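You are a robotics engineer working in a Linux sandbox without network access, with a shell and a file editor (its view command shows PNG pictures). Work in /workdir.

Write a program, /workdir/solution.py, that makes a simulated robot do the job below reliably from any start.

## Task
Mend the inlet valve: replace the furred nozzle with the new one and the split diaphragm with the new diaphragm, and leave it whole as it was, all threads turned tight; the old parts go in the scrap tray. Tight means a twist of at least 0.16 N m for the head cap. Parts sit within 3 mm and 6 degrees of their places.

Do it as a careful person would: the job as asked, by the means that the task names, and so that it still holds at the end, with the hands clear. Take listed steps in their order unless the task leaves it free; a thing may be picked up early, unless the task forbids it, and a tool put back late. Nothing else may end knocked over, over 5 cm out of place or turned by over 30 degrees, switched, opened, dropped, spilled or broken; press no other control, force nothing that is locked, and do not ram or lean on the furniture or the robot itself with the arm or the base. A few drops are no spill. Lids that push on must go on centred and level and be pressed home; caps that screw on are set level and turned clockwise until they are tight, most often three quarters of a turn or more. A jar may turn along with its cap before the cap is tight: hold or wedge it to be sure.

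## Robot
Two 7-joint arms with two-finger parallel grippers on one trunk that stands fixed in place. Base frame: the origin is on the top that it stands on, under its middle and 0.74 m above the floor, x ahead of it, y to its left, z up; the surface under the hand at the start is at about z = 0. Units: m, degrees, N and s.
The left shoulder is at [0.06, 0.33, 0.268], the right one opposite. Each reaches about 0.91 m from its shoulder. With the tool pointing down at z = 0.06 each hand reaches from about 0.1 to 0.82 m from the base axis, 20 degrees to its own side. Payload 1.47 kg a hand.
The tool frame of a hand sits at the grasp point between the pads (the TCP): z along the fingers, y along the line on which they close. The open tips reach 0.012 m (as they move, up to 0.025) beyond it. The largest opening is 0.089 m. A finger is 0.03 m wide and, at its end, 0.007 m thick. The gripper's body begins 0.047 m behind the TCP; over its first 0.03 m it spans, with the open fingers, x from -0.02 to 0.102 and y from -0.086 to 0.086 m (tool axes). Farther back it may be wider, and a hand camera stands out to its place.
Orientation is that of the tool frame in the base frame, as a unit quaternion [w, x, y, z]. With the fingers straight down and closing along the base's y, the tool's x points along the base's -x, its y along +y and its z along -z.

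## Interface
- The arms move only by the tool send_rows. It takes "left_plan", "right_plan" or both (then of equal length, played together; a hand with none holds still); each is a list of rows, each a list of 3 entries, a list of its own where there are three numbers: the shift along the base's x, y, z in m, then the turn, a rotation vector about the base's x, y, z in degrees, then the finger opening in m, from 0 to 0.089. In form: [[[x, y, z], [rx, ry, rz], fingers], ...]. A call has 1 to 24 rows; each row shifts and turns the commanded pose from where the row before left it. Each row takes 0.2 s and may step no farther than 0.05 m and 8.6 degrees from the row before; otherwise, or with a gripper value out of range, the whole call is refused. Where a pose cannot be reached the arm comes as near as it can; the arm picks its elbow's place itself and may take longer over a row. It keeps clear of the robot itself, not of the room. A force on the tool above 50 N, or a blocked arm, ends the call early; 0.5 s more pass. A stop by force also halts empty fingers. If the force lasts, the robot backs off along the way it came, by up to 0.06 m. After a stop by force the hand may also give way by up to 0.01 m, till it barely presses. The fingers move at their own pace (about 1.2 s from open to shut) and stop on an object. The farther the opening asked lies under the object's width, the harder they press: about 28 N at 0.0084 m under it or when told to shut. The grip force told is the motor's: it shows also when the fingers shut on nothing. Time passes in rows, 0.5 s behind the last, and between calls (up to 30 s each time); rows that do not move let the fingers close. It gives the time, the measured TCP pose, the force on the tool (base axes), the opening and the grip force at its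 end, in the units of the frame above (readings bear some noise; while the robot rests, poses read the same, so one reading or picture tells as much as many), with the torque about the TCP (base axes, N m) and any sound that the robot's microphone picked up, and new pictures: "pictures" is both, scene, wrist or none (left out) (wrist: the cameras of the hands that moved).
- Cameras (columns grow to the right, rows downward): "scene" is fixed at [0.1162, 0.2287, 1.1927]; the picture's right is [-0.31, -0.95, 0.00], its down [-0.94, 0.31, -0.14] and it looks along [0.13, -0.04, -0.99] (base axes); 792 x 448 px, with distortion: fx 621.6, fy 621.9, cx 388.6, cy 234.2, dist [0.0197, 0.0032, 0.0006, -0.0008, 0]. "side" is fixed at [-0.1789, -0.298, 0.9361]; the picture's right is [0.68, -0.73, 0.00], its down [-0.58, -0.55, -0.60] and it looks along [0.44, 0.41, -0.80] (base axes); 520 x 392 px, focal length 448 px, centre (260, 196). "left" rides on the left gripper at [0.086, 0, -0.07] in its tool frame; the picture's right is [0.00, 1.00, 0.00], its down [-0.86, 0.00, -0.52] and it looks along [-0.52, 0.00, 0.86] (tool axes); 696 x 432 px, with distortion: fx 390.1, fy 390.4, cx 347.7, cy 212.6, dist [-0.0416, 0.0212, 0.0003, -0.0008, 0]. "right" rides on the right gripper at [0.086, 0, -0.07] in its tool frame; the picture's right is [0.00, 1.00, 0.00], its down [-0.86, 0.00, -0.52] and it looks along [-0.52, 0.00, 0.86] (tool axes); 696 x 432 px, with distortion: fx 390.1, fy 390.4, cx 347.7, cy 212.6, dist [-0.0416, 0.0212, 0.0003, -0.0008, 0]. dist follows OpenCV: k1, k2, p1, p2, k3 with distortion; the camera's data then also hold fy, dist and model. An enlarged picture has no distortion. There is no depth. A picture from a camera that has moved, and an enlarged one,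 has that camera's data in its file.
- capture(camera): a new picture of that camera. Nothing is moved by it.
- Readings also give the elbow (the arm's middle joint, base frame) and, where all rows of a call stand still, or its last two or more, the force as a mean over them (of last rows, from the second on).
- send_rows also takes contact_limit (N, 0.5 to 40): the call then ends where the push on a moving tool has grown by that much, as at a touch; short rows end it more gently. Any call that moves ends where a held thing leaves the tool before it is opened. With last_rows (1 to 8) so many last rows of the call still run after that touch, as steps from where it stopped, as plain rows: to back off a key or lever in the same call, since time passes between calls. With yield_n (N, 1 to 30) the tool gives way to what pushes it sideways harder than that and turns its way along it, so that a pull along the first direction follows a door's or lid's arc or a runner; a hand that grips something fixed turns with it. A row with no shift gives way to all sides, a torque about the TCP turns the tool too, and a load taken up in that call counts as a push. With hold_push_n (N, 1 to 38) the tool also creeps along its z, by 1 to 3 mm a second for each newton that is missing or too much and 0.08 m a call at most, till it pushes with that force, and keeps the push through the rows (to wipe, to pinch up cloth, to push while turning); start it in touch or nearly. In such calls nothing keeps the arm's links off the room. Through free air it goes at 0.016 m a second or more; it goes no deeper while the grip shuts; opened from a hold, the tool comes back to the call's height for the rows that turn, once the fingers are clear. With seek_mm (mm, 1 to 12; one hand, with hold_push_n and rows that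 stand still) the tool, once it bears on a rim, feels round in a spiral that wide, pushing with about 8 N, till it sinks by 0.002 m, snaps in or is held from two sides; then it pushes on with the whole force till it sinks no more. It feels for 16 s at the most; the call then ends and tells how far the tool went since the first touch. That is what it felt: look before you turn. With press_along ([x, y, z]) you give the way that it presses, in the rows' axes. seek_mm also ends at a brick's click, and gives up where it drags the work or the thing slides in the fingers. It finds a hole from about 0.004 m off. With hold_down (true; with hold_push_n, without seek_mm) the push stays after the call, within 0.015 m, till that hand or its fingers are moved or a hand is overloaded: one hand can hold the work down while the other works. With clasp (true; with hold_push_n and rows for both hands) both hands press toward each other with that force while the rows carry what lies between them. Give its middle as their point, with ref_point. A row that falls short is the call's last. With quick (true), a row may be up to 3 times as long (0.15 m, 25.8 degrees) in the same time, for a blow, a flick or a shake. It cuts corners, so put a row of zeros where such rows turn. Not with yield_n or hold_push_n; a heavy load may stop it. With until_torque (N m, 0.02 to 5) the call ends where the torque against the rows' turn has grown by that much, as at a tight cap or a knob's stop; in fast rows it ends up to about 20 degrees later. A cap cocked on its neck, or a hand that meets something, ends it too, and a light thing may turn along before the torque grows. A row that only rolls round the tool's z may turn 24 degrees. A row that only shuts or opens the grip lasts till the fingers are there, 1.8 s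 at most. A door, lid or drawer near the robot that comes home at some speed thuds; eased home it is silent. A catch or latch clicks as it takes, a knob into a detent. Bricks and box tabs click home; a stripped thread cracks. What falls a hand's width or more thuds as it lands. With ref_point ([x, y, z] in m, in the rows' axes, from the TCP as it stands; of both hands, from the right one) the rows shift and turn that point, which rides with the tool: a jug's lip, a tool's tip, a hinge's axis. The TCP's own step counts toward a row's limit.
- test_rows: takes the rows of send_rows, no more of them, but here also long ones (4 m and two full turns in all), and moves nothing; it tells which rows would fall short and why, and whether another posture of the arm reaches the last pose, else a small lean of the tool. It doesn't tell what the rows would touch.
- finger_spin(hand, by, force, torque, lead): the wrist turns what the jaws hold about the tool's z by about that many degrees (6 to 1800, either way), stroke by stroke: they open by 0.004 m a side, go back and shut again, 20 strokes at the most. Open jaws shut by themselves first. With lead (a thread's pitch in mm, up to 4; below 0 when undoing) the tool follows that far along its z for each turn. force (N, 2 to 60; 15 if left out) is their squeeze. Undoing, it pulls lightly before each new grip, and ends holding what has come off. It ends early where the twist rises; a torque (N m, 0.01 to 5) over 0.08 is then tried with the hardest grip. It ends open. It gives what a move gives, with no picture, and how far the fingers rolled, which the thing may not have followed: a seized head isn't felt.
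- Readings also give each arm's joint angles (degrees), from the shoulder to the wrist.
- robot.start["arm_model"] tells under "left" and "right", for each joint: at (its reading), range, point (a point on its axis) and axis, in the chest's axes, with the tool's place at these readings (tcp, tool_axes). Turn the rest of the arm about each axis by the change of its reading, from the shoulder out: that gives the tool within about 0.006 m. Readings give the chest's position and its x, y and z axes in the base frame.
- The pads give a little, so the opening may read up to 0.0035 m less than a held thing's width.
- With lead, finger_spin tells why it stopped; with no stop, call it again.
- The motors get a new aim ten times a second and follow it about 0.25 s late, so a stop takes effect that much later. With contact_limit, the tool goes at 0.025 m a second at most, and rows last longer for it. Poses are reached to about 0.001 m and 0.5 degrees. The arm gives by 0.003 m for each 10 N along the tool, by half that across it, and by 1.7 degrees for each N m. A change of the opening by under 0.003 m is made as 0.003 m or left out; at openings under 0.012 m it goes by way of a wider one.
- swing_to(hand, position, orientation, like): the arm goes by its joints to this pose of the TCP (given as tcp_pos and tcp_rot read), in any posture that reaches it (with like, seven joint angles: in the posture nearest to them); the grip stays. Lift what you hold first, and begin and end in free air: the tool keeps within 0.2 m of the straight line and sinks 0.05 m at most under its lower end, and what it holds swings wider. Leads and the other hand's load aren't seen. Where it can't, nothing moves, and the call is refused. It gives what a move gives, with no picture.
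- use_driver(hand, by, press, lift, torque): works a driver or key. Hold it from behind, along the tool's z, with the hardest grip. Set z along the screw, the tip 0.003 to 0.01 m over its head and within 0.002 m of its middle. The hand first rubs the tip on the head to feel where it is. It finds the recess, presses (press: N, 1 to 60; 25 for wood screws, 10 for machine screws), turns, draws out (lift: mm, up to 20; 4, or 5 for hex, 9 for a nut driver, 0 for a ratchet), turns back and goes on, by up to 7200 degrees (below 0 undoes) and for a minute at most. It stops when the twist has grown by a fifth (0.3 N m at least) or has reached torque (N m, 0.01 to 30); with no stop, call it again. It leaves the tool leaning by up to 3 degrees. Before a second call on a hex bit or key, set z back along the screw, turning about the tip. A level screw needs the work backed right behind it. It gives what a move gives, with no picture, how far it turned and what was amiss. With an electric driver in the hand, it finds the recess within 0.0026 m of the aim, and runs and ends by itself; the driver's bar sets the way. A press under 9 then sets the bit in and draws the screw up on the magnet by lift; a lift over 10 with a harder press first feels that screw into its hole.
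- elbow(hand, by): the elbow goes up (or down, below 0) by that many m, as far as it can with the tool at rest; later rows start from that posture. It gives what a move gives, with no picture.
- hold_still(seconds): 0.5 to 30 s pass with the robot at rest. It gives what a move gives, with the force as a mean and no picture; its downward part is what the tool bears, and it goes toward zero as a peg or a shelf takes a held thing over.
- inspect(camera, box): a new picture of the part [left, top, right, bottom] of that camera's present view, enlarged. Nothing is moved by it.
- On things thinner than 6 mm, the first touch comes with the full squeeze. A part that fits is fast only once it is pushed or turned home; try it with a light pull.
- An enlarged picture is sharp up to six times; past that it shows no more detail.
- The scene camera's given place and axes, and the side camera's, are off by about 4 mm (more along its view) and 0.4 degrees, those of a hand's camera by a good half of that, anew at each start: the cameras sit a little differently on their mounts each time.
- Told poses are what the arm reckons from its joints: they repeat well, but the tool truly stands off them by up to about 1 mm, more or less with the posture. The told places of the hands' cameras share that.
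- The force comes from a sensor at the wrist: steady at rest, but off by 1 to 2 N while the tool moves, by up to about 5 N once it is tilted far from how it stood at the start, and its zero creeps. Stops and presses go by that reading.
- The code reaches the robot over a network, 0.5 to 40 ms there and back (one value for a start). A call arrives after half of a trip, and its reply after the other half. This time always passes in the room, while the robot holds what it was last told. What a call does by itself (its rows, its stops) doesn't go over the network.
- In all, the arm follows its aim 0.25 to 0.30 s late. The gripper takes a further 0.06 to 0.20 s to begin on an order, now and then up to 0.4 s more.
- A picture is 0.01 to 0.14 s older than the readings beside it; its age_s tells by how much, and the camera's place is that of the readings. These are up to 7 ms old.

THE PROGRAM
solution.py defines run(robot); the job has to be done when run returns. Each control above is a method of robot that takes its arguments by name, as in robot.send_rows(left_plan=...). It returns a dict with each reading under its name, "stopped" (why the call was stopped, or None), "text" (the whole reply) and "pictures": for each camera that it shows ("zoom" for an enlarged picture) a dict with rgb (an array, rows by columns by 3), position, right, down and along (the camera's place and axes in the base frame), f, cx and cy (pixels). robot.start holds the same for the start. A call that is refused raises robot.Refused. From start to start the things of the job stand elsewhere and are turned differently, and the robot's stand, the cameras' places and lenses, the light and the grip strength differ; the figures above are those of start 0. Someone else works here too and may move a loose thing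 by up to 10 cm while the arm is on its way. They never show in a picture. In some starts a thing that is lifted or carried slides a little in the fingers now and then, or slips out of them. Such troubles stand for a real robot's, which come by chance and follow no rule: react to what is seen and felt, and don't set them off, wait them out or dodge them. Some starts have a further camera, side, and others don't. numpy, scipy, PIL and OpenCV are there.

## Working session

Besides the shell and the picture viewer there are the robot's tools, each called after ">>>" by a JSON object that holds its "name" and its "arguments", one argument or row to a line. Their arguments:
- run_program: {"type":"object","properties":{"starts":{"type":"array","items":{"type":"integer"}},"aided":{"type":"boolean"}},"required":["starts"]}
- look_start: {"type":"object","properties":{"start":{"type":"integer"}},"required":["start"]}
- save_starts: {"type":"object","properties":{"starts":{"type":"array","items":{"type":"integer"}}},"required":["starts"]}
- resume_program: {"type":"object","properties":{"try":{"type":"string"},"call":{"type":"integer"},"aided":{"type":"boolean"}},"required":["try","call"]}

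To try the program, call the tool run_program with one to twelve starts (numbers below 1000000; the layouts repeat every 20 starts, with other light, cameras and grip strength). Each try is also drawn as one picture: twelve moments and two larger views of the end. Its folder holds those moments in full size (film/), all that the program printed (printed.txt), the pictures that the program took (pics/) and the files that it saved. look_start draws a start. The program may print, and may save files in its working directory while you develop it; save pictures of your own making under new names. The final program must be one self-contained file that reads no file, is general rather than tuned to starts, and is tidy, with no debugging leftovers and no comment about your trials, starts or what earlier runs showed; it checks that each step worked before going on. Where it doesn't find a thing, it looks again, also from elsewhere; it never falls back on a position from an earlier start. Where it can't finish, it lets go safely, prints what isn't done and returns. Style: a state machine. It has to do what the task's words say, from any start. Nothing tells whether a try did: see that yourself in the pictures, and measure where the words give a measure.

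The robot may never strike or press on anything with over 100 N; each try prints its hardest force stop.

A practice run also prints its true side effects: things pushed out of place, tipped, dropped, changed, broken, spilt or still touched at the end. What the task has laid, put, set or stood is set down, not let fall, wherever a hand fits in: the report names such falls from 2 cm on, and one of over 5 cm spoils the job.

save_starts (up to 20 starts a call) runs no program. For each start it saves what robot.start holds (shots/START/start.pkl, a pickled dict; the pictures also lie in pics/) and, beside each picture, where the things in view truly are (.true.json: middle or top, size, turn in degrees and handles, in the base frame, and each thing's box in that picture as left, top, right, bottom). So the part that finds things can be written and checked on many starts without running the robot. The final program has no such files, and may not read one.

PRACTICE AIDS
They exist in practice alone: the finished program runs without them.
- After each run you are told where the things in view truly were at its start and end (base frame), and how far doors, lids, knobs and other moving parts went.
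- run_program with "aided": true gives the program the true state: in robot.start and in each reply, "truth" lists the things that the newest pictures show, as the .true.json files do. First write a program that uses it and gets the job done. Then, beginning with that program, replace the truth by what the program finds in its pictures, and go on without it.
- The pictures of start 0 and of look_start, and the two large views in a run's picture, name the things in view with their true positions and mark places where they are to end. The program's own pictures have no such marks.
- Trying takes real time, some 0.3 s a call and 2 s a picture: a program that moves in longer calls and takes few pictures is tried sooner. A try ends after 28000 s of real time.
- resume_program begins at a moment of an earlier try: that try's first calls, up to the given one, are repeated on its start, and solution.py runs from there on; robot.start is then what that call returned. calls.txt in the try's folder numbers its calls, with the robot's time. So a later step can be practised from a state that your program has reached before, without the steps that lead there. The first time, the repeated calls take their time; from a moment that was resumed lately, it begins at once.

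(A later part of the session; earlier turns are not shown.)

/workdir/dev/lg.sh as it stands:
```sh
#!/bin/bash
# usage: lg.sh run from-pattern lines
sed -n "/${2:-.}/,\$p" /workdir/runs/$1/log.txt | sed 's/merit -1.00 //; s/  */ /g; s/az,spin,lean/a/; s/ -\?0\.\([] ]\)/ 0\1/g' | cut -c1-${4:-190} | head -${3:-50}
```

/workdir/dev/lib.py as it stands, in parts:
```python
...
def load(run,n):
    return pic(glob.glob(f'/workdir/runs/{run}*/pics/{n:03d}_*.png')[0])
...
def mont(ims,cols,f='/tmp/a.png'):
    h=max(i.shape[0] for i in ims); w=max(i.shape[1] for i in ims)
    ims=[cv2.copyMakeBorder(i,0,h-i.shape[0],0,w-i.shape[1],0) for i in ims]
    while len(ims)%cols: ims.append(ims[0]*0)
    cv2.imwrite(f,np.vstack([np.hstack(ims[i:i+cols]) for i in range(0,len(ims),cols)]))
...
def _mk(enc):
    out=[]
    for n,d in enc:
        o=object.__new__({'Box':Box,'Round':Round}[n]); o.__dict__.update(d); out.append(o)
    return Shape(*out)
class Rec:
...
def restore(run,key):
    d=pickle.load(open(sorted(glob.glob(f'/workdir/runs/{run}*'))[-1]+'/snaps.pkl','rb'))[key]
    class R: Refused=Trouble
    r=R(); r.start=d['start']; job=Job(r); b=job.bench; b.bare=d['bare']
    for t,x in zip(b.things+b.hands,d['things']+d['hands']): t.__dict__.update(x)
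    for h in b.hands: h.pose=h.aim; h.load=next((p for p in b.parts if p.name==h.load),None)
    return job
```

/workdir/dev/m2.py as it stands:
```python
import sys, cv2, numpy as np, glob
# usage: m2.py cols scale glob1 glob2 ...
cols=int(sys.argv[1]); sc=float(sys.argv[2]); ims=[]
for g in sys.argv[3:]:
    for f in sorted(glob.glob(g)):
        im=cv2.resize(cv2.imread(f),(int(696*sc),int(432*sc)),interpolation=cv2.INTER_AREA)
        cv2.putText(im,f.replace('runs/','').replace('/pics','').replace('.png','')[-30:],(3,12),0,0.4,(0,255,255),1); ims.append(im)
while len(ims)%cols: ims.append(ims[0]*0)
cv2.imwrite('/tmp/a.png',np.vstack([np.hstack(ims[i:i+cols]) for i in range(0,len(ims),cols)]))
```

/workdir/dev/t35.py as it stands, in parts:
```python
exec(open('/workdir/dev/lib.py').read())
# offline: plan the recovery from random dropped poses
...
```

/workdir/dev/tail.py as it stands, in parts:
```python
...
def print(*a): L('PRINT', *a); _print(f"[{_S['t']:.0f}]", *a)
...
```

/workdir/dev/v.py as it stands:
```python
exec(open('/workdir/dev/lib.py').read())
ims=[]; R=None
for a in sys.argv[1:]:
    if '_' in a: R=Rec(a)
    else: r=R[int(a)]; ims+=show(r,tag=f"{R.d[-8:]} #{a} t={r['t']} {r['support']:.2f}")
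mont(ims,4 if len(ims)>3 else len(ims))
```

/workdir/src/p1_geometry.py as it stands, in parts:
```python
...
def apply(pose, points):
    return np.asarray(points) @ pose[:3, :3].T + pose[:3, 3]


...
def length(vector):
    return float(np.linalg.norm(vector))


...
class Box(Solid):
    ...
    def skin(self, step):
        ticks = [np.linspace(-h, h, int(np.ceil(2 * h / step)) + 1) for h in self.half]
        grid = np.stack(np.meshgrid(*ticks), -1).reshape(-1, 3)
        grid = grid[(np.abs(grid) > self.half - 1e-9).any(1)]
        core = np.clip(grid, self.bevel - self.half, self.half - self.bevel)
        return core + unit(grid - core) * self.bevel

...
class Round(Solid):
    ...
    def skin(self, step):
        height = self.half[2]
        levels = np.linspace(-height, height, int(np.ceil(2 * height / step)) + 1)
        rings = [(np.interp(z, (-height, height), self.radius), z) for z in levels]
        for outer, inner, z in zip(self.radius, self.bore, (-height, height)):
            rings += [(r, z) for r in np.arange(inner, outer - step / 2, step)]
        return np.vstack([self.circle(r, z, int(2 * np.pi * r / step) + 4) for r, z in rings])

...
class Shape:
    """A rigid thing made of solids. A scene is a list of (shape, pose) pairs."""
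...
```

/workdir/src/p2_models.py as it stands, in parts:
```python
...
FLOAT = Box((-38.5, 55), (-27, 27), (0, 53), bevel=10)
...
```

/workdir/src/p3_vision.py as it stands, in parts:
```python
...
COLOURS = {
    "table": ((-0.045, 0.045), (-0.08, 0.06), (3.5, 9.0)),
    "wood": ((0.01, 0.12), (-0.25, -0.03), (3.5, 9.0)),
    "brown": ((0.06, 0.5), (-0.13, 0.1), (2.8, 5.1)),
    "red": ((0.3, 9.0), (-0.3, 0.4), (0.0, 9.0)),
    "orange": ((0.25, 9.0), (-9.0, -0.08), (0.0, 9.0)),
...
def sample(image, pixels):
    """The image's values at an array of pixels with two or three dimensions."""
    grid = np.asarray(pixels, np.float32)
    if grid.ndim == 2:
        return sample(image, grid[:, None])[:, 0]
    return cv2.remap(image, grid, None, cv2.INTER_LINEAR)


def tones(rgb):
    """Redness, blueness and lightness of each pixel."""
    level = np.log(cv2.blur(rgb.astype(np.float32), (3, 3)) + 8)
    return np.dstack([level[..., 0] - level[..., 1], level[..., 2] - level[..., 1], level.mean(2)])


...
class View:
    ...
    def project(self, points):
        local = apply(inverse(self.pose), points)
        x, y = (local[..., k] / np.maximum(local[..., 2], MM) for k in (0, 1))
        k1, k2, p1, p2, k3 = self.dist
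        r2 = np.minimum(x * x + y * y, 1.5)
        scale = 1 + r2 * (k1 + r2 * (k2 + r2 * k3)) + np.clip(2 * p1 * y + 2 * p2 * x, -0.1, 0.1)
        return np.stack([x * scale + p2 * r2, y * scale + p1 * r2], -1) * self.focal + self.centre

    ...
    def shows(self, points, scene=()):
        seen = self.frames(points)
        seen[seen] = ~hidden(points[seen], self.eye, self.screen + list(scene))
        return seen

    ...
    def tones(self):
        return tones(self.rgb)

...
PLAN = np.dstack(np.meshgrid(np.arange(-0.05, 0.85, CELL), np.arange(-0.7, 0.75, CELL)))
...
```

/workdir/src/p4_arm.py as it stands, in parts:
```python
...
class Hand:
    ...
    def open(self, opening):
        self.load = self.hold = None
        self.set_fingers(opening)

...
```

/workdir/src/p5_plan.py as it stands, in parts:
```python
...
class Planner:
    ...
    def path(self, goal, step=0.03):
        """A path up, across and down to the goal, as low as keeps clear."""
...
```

```bash
cd /workdir; dev/lg.sh 020_start71 "DROP head cap" 14 200; echo; dev/lg.sh 020_start66 "DROP float" 50 200; python3 dev/m2.py 2 0.8 runs/020_start71/film/*_1[01]*.png  2>&1 | tail -1; ls runs/020_start71/film
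```

```text
 613.4 c391 97s DROP head cap at [ 433.9 -148.3 223.9] row 11/19
 614.3 c392 97s SOUND heard thud
 617.0 c394 97s last fit #94 sup 0.87 share 1.00 merit 0.87 moved [0.3 0.2 0 0. 0 0. ]
 617.0 c394 97s PRINT Could not fit the head cap: the head cap slipped out of the fingers.
 617.0 c394 97s == FIND head cap
 621.5 c398 97s examine head cap [598.9 20.6 25.5]
 630.8 c404 98s STOP stopped in row 22 (right hand): the force on the tool passed its limit at 59 N (the readings are from after the stop); the commanded pose is now the measured one
 630.8 c404 98s last fit #94 sup 0.87 share 1.00 merit 0.87 moved [0.3 0.2 0 0. 0 0. ]
 630.8 c404 98s PRINT Could not find the head cap: the right hand met something on its way.
 630.8 c404 98s == FIND head cap
 640.9 c411 98s examine head cap [600.5 21. 25.5]
 649.6 c417 98s STOP stopped in row 22 (right hand): the force on the tool passed its limit at 66 N (the readings are from after the stop); the commanded pose is now the measured one
 649.6 c417 98s last fit #94 sup 0.87 share 1.00 merit 0.87 moved [0.3 0.2 0 0. 0 0. ]
 649.6 c417 98s PRINT Could not find the head cap: the right hand met something on its way.

 772.8 c485 90s DROP float arm at [264.4 536.4 193.3] row 5/31
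 773.8 c486 90s SOUND heard thud
 776.7 c488 90s last fit #88 sup 0.93 share 0.70 merit 0.90 moved [-1. 1.1 0 0. 0 -0. ]
 776.7 c488 90s PRINT Could not fit the float arm: the float arm slipped out of the fingers.
 776.7 c488 90s == FIND float arm
 782.1 c492 90s examine float arm [198.8 567.3 26.5]
 791.3 c500 93s examined float arm True #89.. 4:0.10 12:0.02 91:0.67 85:0.04 85:0.05 92:0.03 err [ 1.3 -0.9 0 ] tilt 90/90 yaw 161.7|-108/161.0
 791.3 c500 93s == FIT float arm
 791.3 c500 94s choose float arm None
 791.3 c500 94s last fit #94 sup 0.45 share 1.00 merit 0.03 moved [ 0.2 -1.1 -3.3 1.6 -3.1 0.3]
 791.3 c500 94s PRINT Could not fit the float arm: no grip suits the float arm as it is.
 791.3 c500 94s == PUT_ASIDE float arm
 791.3 c500 95s choose float arm None
 791.3 c500 97s choose float arm left p=[173. 578.1 46. ] a=[ 66. -84. 0 -0.] hold [86. 10.6 19. ] pitch 90 w53 cost 4.5
 805.2 c505 97s sight_loose float arm #95 sup 0.93 share 0.52 merit 0.80 moved [-1.5 0.5 0 0. 0 -0.2] err [-0.2 -0.4 0 ] tilt 90/90 yaw 161.6|-108/161.0
 809.9 c508 97s closed float arm w=54.0 F=[-0.3 0.6 -0.5]
 811.0 c509 98s place left p=[182.2 601.4 56.5] a=[ 66. -6. -62. 6.] tilt 28
 815.7 c513 98s sight_load float arm #96 sup 0.82 share 0.52 moved [ 0.3 -0.1 -1. 0 0.3 0 ] err [1. 0.5 1. ] tilt 28/29 yaw -120.1|-29/-120.0 
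 819.8 c515 98s feel False left [ 0.2 -0.4 0.4] F [-0.8 0.5 -0.4] left p=[182.4 601. 56.9] a=[ 66. -5. -61. 6.]
 822.9 c517 98s == FIND float arm
 828.1 c521 98s examine float arm [235.3 595.1 26.5]
 836.5 c529 100s examined float arm True #97.. 5:0.02 13:0.07 93:0.02 89:0.79 88:0.02 94:0.07 err [ 0.4 -0.3 0 ] tilt 90/90 yaw -125.8|-36/-126.0
 836.5 c529 100s == FIT float arm
 836.5 c529 101s choose float arm None
 836.5 c529 101s last fit #102 sup 0.52 share 1.00 merit 0.07 moved [-0.2 -3.1 -5.5 4.4 -3.1 -1.9]
 836.5 c529 101s PRINT Could not fit the float arm: no grip suits the float arm as it is.
 836.5 c529 101s == PUT_ASIDE float arm
 836.5 c529 101s choose float arm None
 836.5 c529 103s choose float arm left p=[216.5 572.1 46. ] a=[57. -3. 0 -0.] hold [86. 10.6 19. ] pitch 90 w53 cost 4.2
 847.0 c533 103s last fit #103 sup 0.08 share 0.51 merit 0.00 moved [-8.6 3.3 0 0. 0 0.2]
 847.0 c533 103s PRINT Could not put the float arm aside: the float arm is not where it was.
 847.0 c533 103s == FIND float arm
 851.4 c537 103s examine float arm [248.6 658.2 26.5]
 859.5 c545 106s examined float arm True #104.. 94:0.02 89:0.74 87:0.01 94:0.11 6:0.01 5:0.08 err [ 0.4 -0.7 0 ] tilt 90/90 yaw -126.1|-36/-126.0
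 859.5 c545 106s == PUT_ASIDE float arm
 859.5 c545 106s choose float arm None
 859.5 c545 108s choose float arm left p=[232.2 633.1 46. ] a=[60. -6. 0 0.] hold [86. 10.6 19. ] pitch 90 w53 cost 4.2
 870.3 c549 109s sight_loose float arm #110 sup 0.88 share 0.49 merit 0.81 moved [ 0.2 0.6 0 0. 0 -0.5] err [ 0.6 -0.1 0 ] tilt 90/90 yaw -126.6|-37/-126.0
 875.2 c552 109s closed float arm w=54.0 F=[-0.2 0.4 0.1]
 876.3 c553 109s place left p=[182.1 601.4 56.5] a=[ 66. -6. -62. 6.] tilt 28
 880.1 c557 109s sight_load float arm #111 sup 0.94 share 0.52 moved [ 0.4 -0.1 -1.1 0 0.4 0 ] err [1.5 0.6 1.8] tilt 28/28 yaw -120.1|-30/-120.0 
 884.2 c559 109s feel False left [ 0.6 0.6 0 ] F [-0.8 0.3 -0.4] left p=[182.7 602. 56.5] a=[ 66. -6. -62. 6.]
 887.1 c561 109s == FIND float arm
 892.3 c565 109s examine float arm [237.3 593.1 26.5]
 900.7 c573 111s examined float arm False #112.. 23:0.03 4:0.06 92:0.02 89:0.24 90:0.02 97:0.02 err [-33.3 32.5 29.8] tilt 28/90 yaw -120.1|-30/-129.0
 915.3 c585 112s calibrate left #118 sup 0.91 share 0.94 moved [ 0.2 0 -0.1 0 -0. 0 ] [ 4.9 -16.9]
 934.6 c599 113s calibrate right #119 sup 0.91 share 0.95 moved [-0. 0 -0. 0 0.1 0 ] [ 8.1 -18.5]
 934.6 c599 113s examine float arm [233.9 596.9 26.5]
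 950.5 c609 116s examined float arm True #120.. 17:0.02 7:0.07 92:0.02 87:0.45 91:0.02 92:0.03 err [ 3.7 -5.3 5.1] tilt 87/90 yaw -133.3|-44/-129.0
 950.5 c609 116s == FIT float arm
00_0s.png
01_27s.png
02_74s.png
03_114s.png
04_150s.png
05_190s.png
06_236s.png
07_292s.png
08_364s.png
09_516s.png
10_638s.png
11_760s.png
```

View /workdir/runs/020_start71/film.png

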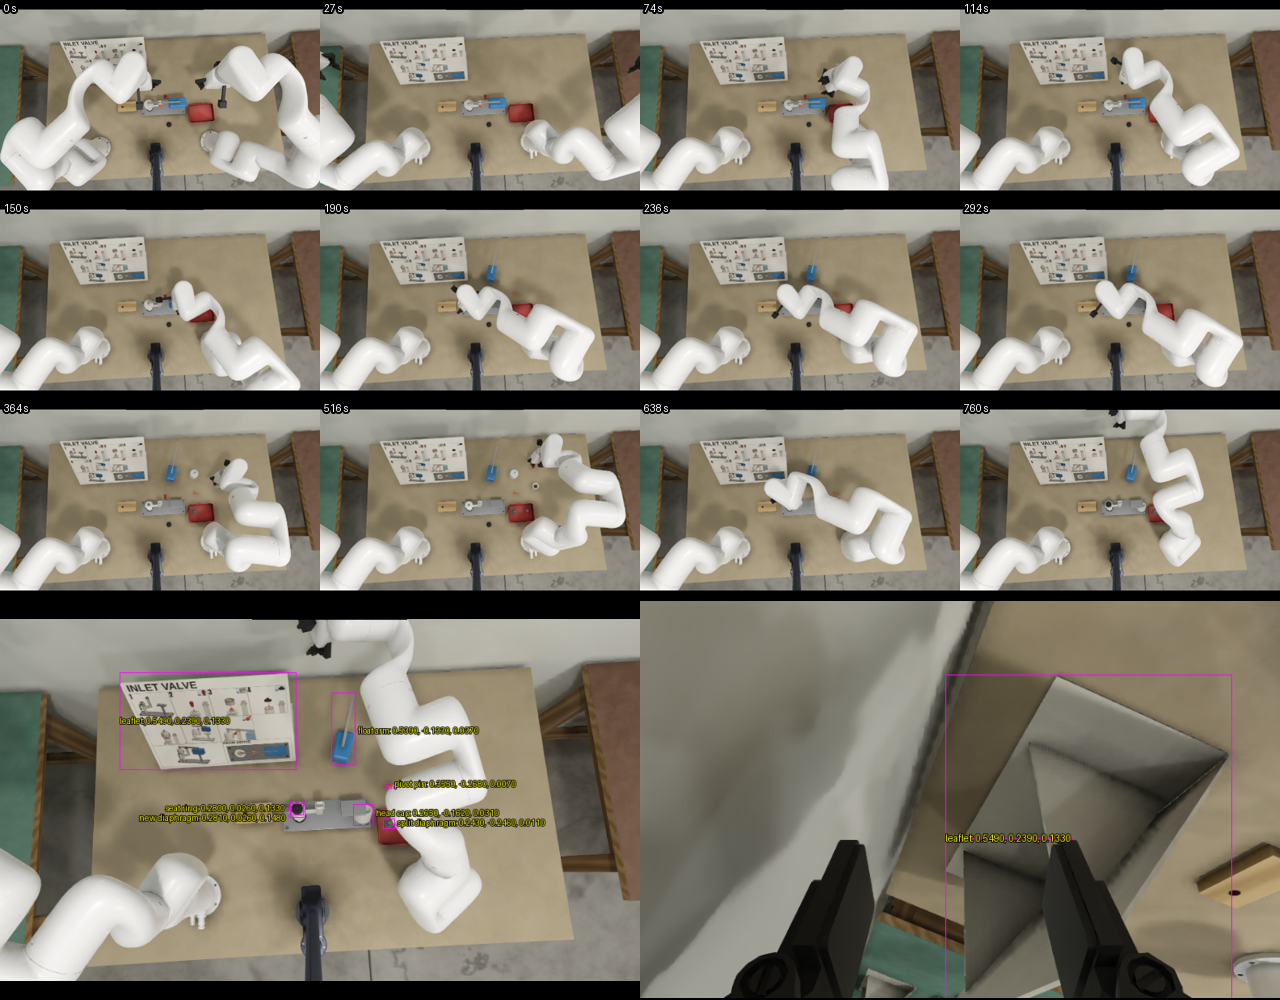

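```bash
cd /workdir; cat > /tmp/t.py <<'EOF'
exec(open('/workdir/dev/lib.py').read())
ims=[]
for r in sorted(glob.glob('/workdir/runs/0[12][890]_*')):
    if not os.path.exists(r+'/snaps.pkl'): continue
    s=pickle.load(open(r+'/snaps.pkl','rb')); d=s['PUT_ASIDE pivot pin'] if 'PUT_ASIDE pivot pin' in s else None
    if d is None: continue
    b=d['bare']; P=PLAN[b]
    im=cv2.cvtColor((b*255).astype(np.uint8),cv2.COLOR_GRAY2BGR)
    im=cv2.resize(np.ascontiguousarray(im.transpose(1,0,2)[::-1,::-1]),None,fx=0.45,fy=0.45,interpolation=cv2.INTER_AREA)
    cv2.putText(im,r[-2:]+f" {P[:,0].max():.2f}",(3,12),0,0.4,(0,0,255),1); ims.append(cv2.copyMakeBorder(im,1,1,1,1,0,value=(255,0,0)))
mont(ims,6)
EOF
python3 /tmp/t.py; grep -n "stopped\|force" runs/020_start71/calls.txt | head -3
```

```text
(no output)
```

View /tmp/a.png

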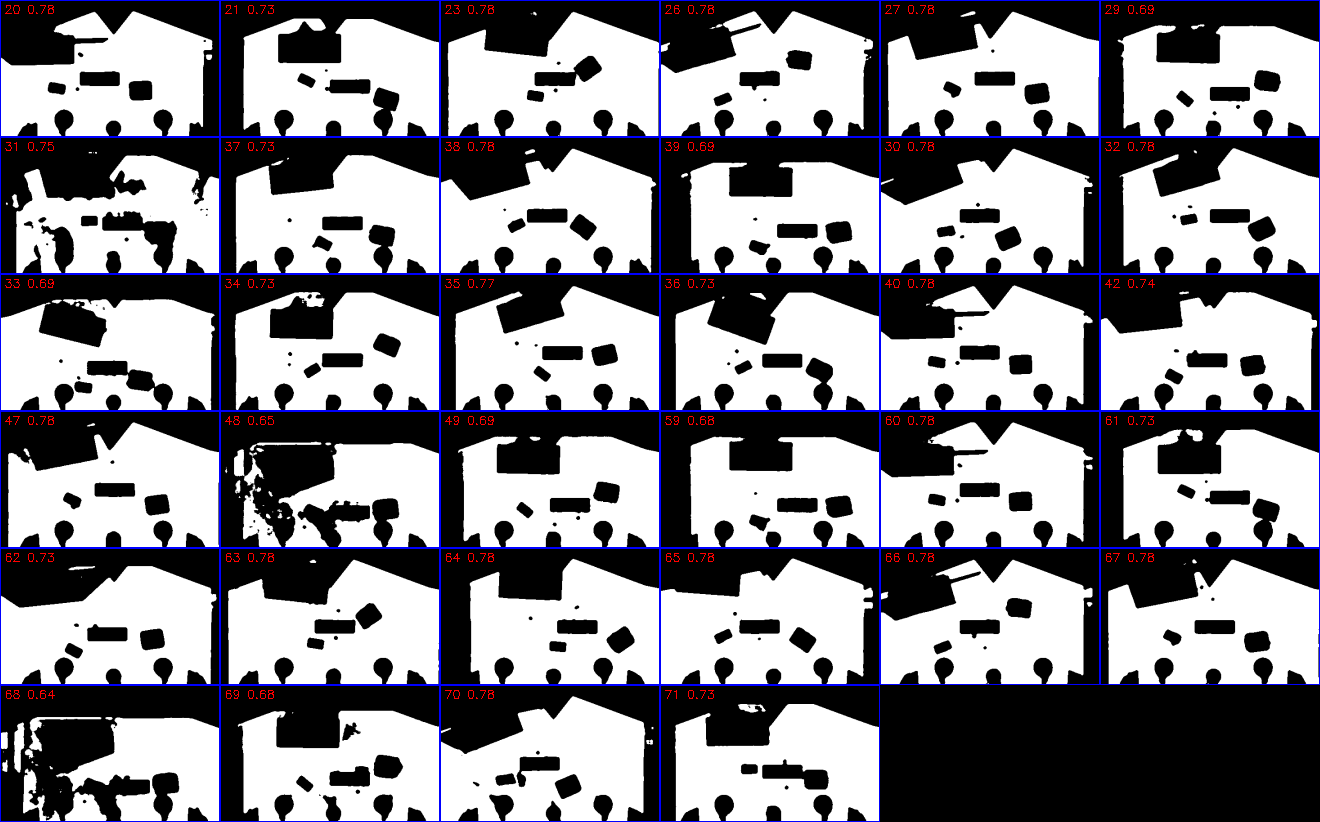

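```bash
cd /workdir; grep -a "examined new dia\|sight_loose new dia" runs/020_start67/log.txt | head -3 | cut -c1-220; dev/lg.sh 020_start67 "== FIT new dia" 16 200; echo;  dev/lg.sh 020_start68 "DROP float" 24 200; echo; grep -a -A8 "== FIT new dia" runs/020_start68/log.txt | head -12 | cut -c1-200
```

```text
  95.5 c48    32s  examined new diaphragm True #29.. 39:0.92 39:0.92 39:0.92 39:0.92 39:0.92 141:0.86 141:0.85 165:0.38 24:0.40 err [ 6.1 -3.1 -6.2] tilt 135/38 yaw 154.4|-26/-88.0
 576.8 c355   89s  examined new diaphragm True #91.. 47:0.75 48:0.79 47:0.77 48:0.78 47:0.75 143:0.16 140:0.20 159:0.23 2:0.10 err [ 0.4 -0.4  0.8] tilt 48/47 yaw 179.6|170/-91.0
 596.4 c371   95s  examined new diaphragm True #101.. 46:0.64 46:0.65 46:0.64 46:0.63 46:0.64 133:0.53 133:0.54 161:0.28 3:0.21 err [ 0.  -0.4  0.7] tilt 46/47 yaw -179.9|170/-91.0
 534.3 c335 76s == FIT new diaphragm
 534.3 c335 77s choose new diaphragm None
 534.3 c335 77s last fit #89 sup 0.66 share 0.67 moved [-0.1 -0.4 0 0. 0 0. ]
 534.3 c335 77s PRINT Could not fit the new diaphragm: no grip suits the new diaphragm as it is.
 534.3 c335 77s == PUT_ASIDE new diaphragm
 534.3 c335 77s choose new diaphragm None
 534.3 c335 78s choose new diaphragm None
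 534.3 c335 79s choose new diaphragm left p=[213.9 270.9 34.3] a=[-21. -5. 2. 30.] hold [16.8 0 19.7] pitch 105 w32 cost 3.8
 534.3 c335 81s stage new diaphragm None
 534.3 c335 83s stage new diaphragm right p=[ 471.8 -117.6 32. ] a=[ 27. 33. 32. -50.] hold [-16.8 0 17.1] pitch 75 w32 cost 4.1
 534.3 c335 84s choose new diaphragm left p=[214.6 270.6 35.6] a=[-21. -5. 2. 30.] hold [16.8 0 21.2] pitch 105 w32 cost 3.5
 560.0 c343 84s last fit #90 sup 0.34 share 0.60 merit 0.08 moved [-1. 1.5 0 0. 0 1.6]
 560.0 c343 84s PRINT Could not put the new diaphragm aside: the new diaphragm is not where it was.
 560.0 c343 84s == FIND new diaphragm
 565.5 c347 85s examine new diaphragm [215.4 272.6 6.5]
 576.8 c355 89s examined new diaphragm True #91.. 47:0.75 48:0.79 47:0.77 48:0.78 47:0.75 143:0.16 140:0.20 159:0.23 2:0.10 err [ 0.4 -0.4 0.8] tilt 48/47 yaw 179.6|170/-91.0


 697.2 c446  106s  == FIT new diaphragm
 697.2 c446  108s    choose new diaphragm None
 697.2 c446  108s  last fit #116 sup 0.28 share 1.00 merit 0.16 moved [ 3.7  3.5  1.2  7.9 -0.1  0. ]
 697.2 c446  108s  PRINT Could not fit the new diaphragm: no grip suits the new diaphragm as it is.
 697.2 c446  108s  == PUT_ASIDE new diaphragm
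 697.2 c446  108s    choose new diaphragm left p=[ 82.6 192.3  34.3] az,spin,lean=[-81.   6.  -3.  30.] hold [12.7 -0.  24.7] pitch 30 w12 cost 4.9
 708.0 c450  108s    sight_loose new diaphragm #117 sup 0.92 share 1.00 merit 0.77 moved [-1.6  0.3  0.   0.   0.   0. ] err [-0.3  0.8 -0.5] tilt 0/0 yaw -154.9|-155/-164.0
 713.7 c453  108s    closed new diaphragm w=10.5 F=[ 0.  -0.2 -0.1]
 714.9 c454  108s  place left p=[286.7  75.9  34.3] az,spin,lean=[-48.  -7.   4.  30.] tilt 0
--
 728.8 c464  108s  == FIT new diaphragm
 728.8 c464  109s    choose new diaphragm left p=[282.2  80.9  32.9] az,spin,lean=[-48.   3.  -0.   0.] hold [ 6.   0.  26.4] pitch 0 w12 cost 2.1
```

```bash
cd /workdir; dev/lg.sh 020_start68 "== FIT float" 44 200; dev/lg.sh 020_start67 "576.8" 12 200
```

```text
 983.8 c627 121s == FIT float arm
 983.8 c627 121s choose float arm right p=[ 384.9 -145.8 43.3] a=[ 30. -15. 0 0.] hold [49. 0 6.2] pitch 0 w54 cost 0.9
 988.7 c631 121s sight_loose float arm #132 sup 0.96 share 0.67 merit 0.65 moved [-0.6 -0.5 0 0. 0 -0.1] err [-1.3 -0.5 0.1] tilt 0/0 yaw -165.1|0/-165.0
 993.6 c634 121s closed float arm w=53.8 F=[ 0.3 -0.5 1.1]
 994.8 c635 121s place right p=[ 181. -172.2 153.3] a=[53. 38. 0 -0.] tilt 0
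 997.6 c637 121s STOP stopped in row 11 (right hand): the held thing left the tool; the commanded pose is now the measured one
 997.6 c637 121s SOUND heard thud
 997.6 c637 121s last fit #132 sup 0.96 share 0.67 merit 0.65 moved [-0.6 -0.5 0 0. 0 -0.1]
 997.6 c637 121s PRINT Could not fit the float arm: the float arm slipped out of the fingers.
 997.6 c637 121s == FIND float arm
1001.9 c641 121s examine float arm [ 276.6 -157. 26.5]
1016.0 c650 124s examined float arm True #133.. 6:0.10 5:0.74 93:0.11 87:0.20 96:0.08 101:0.30 err [0. 0.2 1.1] tilt 0/5 yaw -136.5|43/-137.0
1016.0 c650 124s == FIT float arm
1016.0 c650 124s choose float arm right p=[ 284.6 -149.5 43.3] a=[39. 5. 0 0.] hold [46. 0 6.2] pitch 0 w54 cost 0.9
1022.9 c654 124s last fit #139 sup 0.73 share 0.72 merit 0.25 moved [-1.4 -1.8 0 0. 0 -0.1]
1022.9 c654 124s PRINT Could not fit the float arm: the float arm is not where it was.
1022.9 c654 124s == FIND float arm
1026.3 c658 124s examine float arm [ 289.4 -167.2 26.5]
1033.7 c666 128s examined float arm True #140.. 92:0.12 92:0.23 91:0.15 90:0.16 2:0.08 5:0.75 err [-0.3 -0.4 1.1] tilt 0/5 yaw -136.5|105/-137.0
1033.7 c666 128s == FIT float arm
1033.7 c666 128s choose float arm right p=[ 286.6 -148. 43.3] a=[39. 5. 0 0.] hold [43. 0 6.2] pitch 0 w54 cost 0.9
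1042.9 c670 128s last fit #146 sup 0.71 share 0.75 merit 0.33 moved [-1.2 -0.9 0 0. 0 -0.1]
1042.9 c670 128s PRINT Could not fit the float arm: the float arm is not where it was.
1042.9 c670 128s == FIND float arm
1046.5 c674 128s examine float arm [ 289.4 -167.8 26.5]
1053.9 c682 131s examined float arm False #147.. 99:0.05 98:0.04 90:0.13 94:0.20 7:0.05 3:0.12 err [-0.3 -0.4 1.1] tilt 0/5 yaw -136.5|105/-137.0
1073.1 c695 132s calibrate left #153 sup 0.87 share 0.91 moved [-0. 0 0. 0 -0.1 0 ] [ 1.5 -15.6]
1093.7 c710 133s calibrate right #154 sup 0.87 share 0.78 moved [ 0.2 0 -0.2 0 -0. 0 ] [ 5.7 -20.9]
1093.7 c710 133s examine float arm [ 283.5 -146.1 26.5]
1102.5 c718 136s examined float arm True #155.. 93:0.11 84:0.16 88:0.12 89:0.11 2:0.13 5:0.82 err [-0.4 -0.3 1.1] tilt 0/5 yaw -136.4|48/-137.0
1102.5 c718 136s == FIT float arm
1102.5 c718 136s choose float arm right p=[ 286.4 -147.9 43.3] a=[39. 5. 0 0.] hold [43. 0 6.2] pitch 0 w54 cost 0.9
1110.8 c722 136s last fit #161 sup 0.74 share 0.74 merit 0.28 moved [-0.7 -1.1 0 0. 0 0. ]
1110.8 c722 136s PRINT Could not fit the float arm: the float arm is not where it was.
1110.8 c722 136s == FIND float arm
1114.4 c726 136s examine float arm [ 289.3 -167.7 26.5]
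1121.8 c734 140s examined float arm True #162.. 89:0.14 93:0.30 92:0.10 90:0.19 2:0.08 5:0.73 err [-0.1 -0.6 1.1] tilt 0/5 yaw -136.5|41/-137.0
1121.8 c734 140s == FIT float arm
1121.8 c734 140s choose float arm right p=[ 286.7 -148.2 43.3] a=[39. 5. 0 0.] hold [43. 0 6.2] pitch 0 w54 cost 0.9
1131.2 c738 140s last fit #168 sup 0.74 share 0.75 merit 0.31 moved [-1.3 -0.9 0 0. 0 -0.3]
1131.2 c738 140s PRINT Could not fit the float arm: the float arm is not where it was.
1131.2 c738 140s == FIND float arm
1134.5 c742 141s examine float arm [ 289.3 -167.7 26.5]
1142.0 c750 143s examined float arm False #169.. 89:0.06 95:0.03 91:0.15 89:0.23 2:0.14 9:0.21 err [-0.1 -0.6 1.1] tilt 0/5 yaw -136.5|41/-137.0
 576.8 c355 89s examined new diaphragm True #91.. 47:0.75 48:0.79 47:0.77 48:0.78 47:0.75 143:0.16 140:0.20 159:0.23 2:0.10 err [ 0.4 -0.4 0.8] tilt 48/47 yaw 179.6|170/-91.0
 576.8 c355 89s == PUT_ASIDE new diaphragm
 576.8 c355 90s choose new diaphragm None
 576.8 c355 90s choose new diaphragm left p=[203.1 265.5 42.4] a=[-24. 7. 8. 29.] hold [16.4 0 20.8] pitch 75 w12 cost 3.2
 584.6 c359 91s last fit #100 sup 0.80 share 0.81 merit 0.22 moved [ 0.6 -0.5 0 0. 0 -0.7]
 584.6 c359 91s PRINT Could not put the new diaphragm aside: the new diaphragm is not where it was.
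 584.6 c359 91s == FIND new diaphragm
 588.5 c363 91s examine new diaphragm [208.9 269.9 6.5]
 596.4 c371 95s examined new diaphragm True #101.. 46:0.64 46:0.65 46:0.64 46:0.63 46:0.64 133:0.53 133:0.54 161:0.28 3:0.21 err [ 0 -0.4 0.7] tilt 46/47 yaw -179.9|170/-91.0
 596.4 c371 95s == PUT_ASIDE new diaphragm
 596.4 c371 96s choose new diaphragm None
 596.4 c371 96s choose new diaphragm left p=[203.5 265.4 42.5] a=[-24. 6. 8. 30.] hold [16.4 0 20.8] pitch 75 w12 cost 3.2
```

```bash
cd /workdir; python3 dev/v.py 020_start67 29 34 90 100 020_start68 134 139; cat > /tmp/t.py <<'EOF'
exec(open('/workdir/dev/lib.py').read())
R=Rec('020_start67'); r=R[100]; v=r['views'][0]
P=apply(r['pose'],r['shape'].skin(0.002)); P=P[v.shows(P,[(r['shape'],r['pose'])]+r['scene'])]
t=sample(v.tones,v.project(P))-(*v.tint,0); print(np.percentile(t,[10,50,90],axis=0))
EOF
python3 /tmp/t.py
```

```text
[[-0.06 -0.27  3.13]
 [ 0.08 -0.14  3.57]
 [ 0.12  0.13  4.51]]
```

View /tmp/a.png

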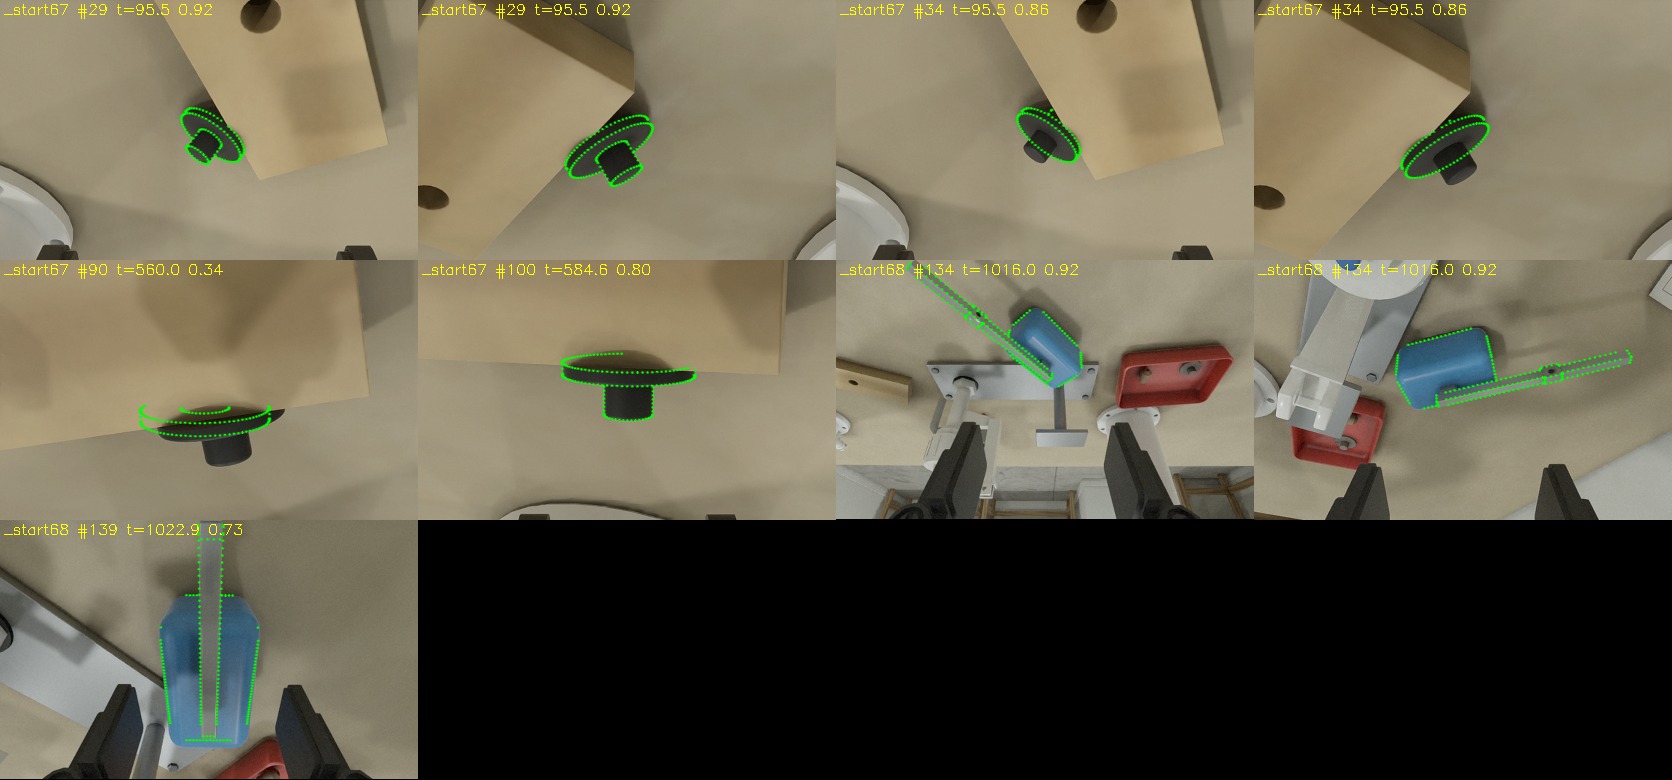

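```bash
cd /workdir; sed -n 474,484p runs/020_start61/calls.txt; cp solution.py /tmp/sol020.py; cat > solution.py <<'EOF'
import numpy as np
def run(robot):
    def row(w, dz=0.0, n=1):
        r = robot.send_rows(left_plan=[[[0, 0, dz], [0, 0, 0], w]] * n)
        print(w, r['left_grip_width'], r['left_grip_force'], r['stopped'])
    print(robot.start['left_grip_width'])
    for w in (0.033, 0.030, 0.027, 0.024, 0.021, 0.018):
        row(w); robot.inspect(camera='left', box=[230, 170, 470, 320])
    row(0.045); row(0.026); row(0.026, 0.005, 8); robot.inspect(camera='left', box=[230, 170, 470, 320])
    row(0.022); robot.inspect(camera='left', box=[230, 170, 470, 320])
EOF
```

```text
474 744.6 s inspect
475 757.1 s test_rows
476 760.3 s send_rows
477 761.3 s hold_still
478 761.3 s inspect
479 762.2 s send_rows
480 764.7 s send_rows
481 766.1 s send_rows
482 767.2 s send_rows
483 767.3 s test_rows
484 769.6 s send_rows
```

>>> {"name": "resume_program", "arguments": {
  "try": "020_start61",
  "call": 480
}}

```text
start 61: the program ran to its end; ended at 778 s after 18 calls; force stops 1, the hardest at 50 N; side effects: iv diaphragm is still touched; picture: runs/021_start61/film.png
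truly, at the start (base frame, m): new nozzle middle [0.383, 0.048, 0.014], turned 74.0 degrees; new diaphragm middle [0.263, 0.045, 0.007], turned -54.0 degrees; float arm middle [0.28, -0.123, 0.147], turned -90.0 degrees; pivot pin middle [0.277, -0.085, 0.177], turned -90.0 degrees; head cap middle [0.28, -0.025, 0.141], turned -90.0 degrees; scrap tray top [0.197, -0.349, 0.004], turned -108.0 degrees; leaflet middle [0.531, 0.16, 0.133], turned -90.0 degrees; spares block middle [0.317, 0.182, 0.009], turned -116.0 degrees; scrap tray middle [0.197, -0.349, 0.015], turned -108.0 degrees
truly, at the end (base frame, m): new nozzle middle [0.28, -0.025, 0.127], turned 89.0 degrees; seat ring middle [0.281, -0.025, 0.133], turned 123.0 degrees; new diaphragm middle [0.246, 0.197, 0.049], turned -63.0 degrees; float arm middle [0.475, -0.259, 0.037], turned -135.0 degrees; pivot pin middle [0.432, -0.152, 0.007], turned -60.0 degrees; head cap middle [0.285, -0.44, 0.026], turned -80.0 degrees; furred nozzle middle [0.189, -0.385, 0.018], turned -150.0 degrees; split diaphragm middle [0.217, -0.318, 0.011], turned -154.0 degrees; scrap tray top [0.191, -0.348, 0.004], turned -112.0 degrees; spares block middle [0.317, 0.182, 0.009], turned -116.0 degrees; leaflet middle [0.531, 0.16, 0.133], turned -90.0 degrees
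0.0449
0.033 0.0329 0.0 None
0.03 0.0304 1.4 None
0.027 0.0293 4.6 None
0.024 0.0281 8.9 None
0.021 0.0271 14.3 None
0.018 0.0268 24.7 None
0.045 0.0456 0.0 None
0.026 0.0288 5.2 None
0.026 0.0288 4.4 None
0.022 0.0276 12.7 None
```

```bash
cd /workdir; cat > dev/t37.py <<'EOF'
exec(open('/workdir/dev/lib.py').read())
# colour fill of fits that agree with the truth
import collections
out=collections.defaultdict(list)
for run in sorted(glob.glob('/workdir/runs/0[12][890]_*')):
    if not os.path.exists(run+'/fits.pkl'): continue
    R=Rec(run); last=None
    for k,f in enumerate(R.f):
        t=f['truth'].get(f.get('name'))
        if not t or f['support']<0.6 or f['name'] in('scrap tray','leaflet','spares block') or (f['n'],f['name'])==last: continue
        sh=_mk(f['shape'])
        if length(apply(f['pose'],sh.middle)-t['centre'])>0.004: continue
        last=(f['n'],f['name']); r=R[k]
        patch=Shape(FLOAT) if f['name']=='float arm' else sh
        for v in r['views']:
            P=apply(r['pose'],patch.skin(length(patch.size)/25)); P=P[v.shows(P,[(patch,r['pose'])]+r['scene'])]
            if len(P)<12: continue
            T=sample(v.tones,v.project(P))-(*v.tint,0)
            out[f['colour']].append((run[-11:],k,T.astype(np.float32)))
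pickle.dump(dict(out),open('/tmp/tones.pkl','wb'))
for c,L in out.items():
    lo,hi=np.array(COLOURS[c]).T
    fill=np.array([((T>=lo)&(T<=hi)).all(1).mean() for _,_,T in L])
    print(c,len(L),np.percentile(fill,[0,3,10,50]))
    for i in np.argsort(fill)[:4]:
        if fill[i]<0.45: print('   ',L[i][0],L[i][1],round(fill[i],2),np.percentile(L[i][2],[20,50,80],axis=0).T.ravel())
EOF
python3 dev/t37.py
```

```text
red 160 [0.69 0.76 0.8  0.9 ]
black 243 [0.15 0.17 0.59 0.71]
    020_start61 111 0.15 [-0.03 -0.01  0.01 -0.    0.02  0.06  3.33  3.54  4.26]
    020_start67 130 0.15 [-0.01  0.08  0.11 -0.26 -0.13  0.02  3.09  3.41  4.13]
    020_start67 100 0.16 [-0.01  0.08  0.11 -0.25 -0.14  0.03  3.27  3.56  4.2 ]
    020_start67 110 0.16 [-0.01  0.08  0.11 -0.25 -0.13  0.03  3.17  3.51  4.07]
orange 143 [0.4  0.66 0.73 0.95]
    020_start65 101 0.4 [ 0.15  0.27  0.51 -0.32 -0.    0.08  4.63  4.88  5.03]
blue 166 [0.63 0.65 0.68 0.75]
white 87 [0.6  0.65 0.78 0.84]
pale 140 [0.09 0.21 0.37 0.81]
    018_start31 47 0.09 [-0.01  0.11  0.41  0.01  0.05  0.07  3.35  3.92  4.34]
    020_start68 106 0.18 [-0.02 -0.01  0.   -0.01  0.02  0.06  4.85  4.89  5.05]
    018_start29 45 0.18 [-0.02  0.04  0.32  0.06  0.08  0.1   3.73  4.38  4.62]
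    018_start29 88 0.19 [-0.02  0.02  0.32  0.06  0.08  0.1   3.98  4.4   4.58]
brown 60 [0.32 0.38 0.59 0.76]
    019_start48 51 0.32 [ 0.07  0.11  0.13 -0.16 -0.13 -0.06  3.55  4.    4.27]
    019_start48 56 0.33 [ 0.11  0.14  0.15 -0.18 -0.14 -0.12  3.77  4.13  4.29]
    020_start68 82 0.39 [ 0.07  0.1   0.13 -0.16 -0.13 -0.09  3.36  3.76  4.02]
    018_start31 60 0.42 [ 0.15  0.51  0.69 -0.14 -0.09 -0.04  3.49  3.76  4.63]
grey 42 [0.35 0.39 0.53 0.62]
    020_start69 52 0.35 [-0.04 -0.03 -0.01 -0.02  0.03  0.07  3.61  3.89  4.1 ]
    020_start69 61 0.37 [-0.05 -0.03 -0.01 -0.02  0.03  0.08  3.61  3.87  4.17]
    020_start69 52 0.44 [-0.05 -0.03 -0.   -0.01  0.05  0.09  3.54  3.88  4.06]
```

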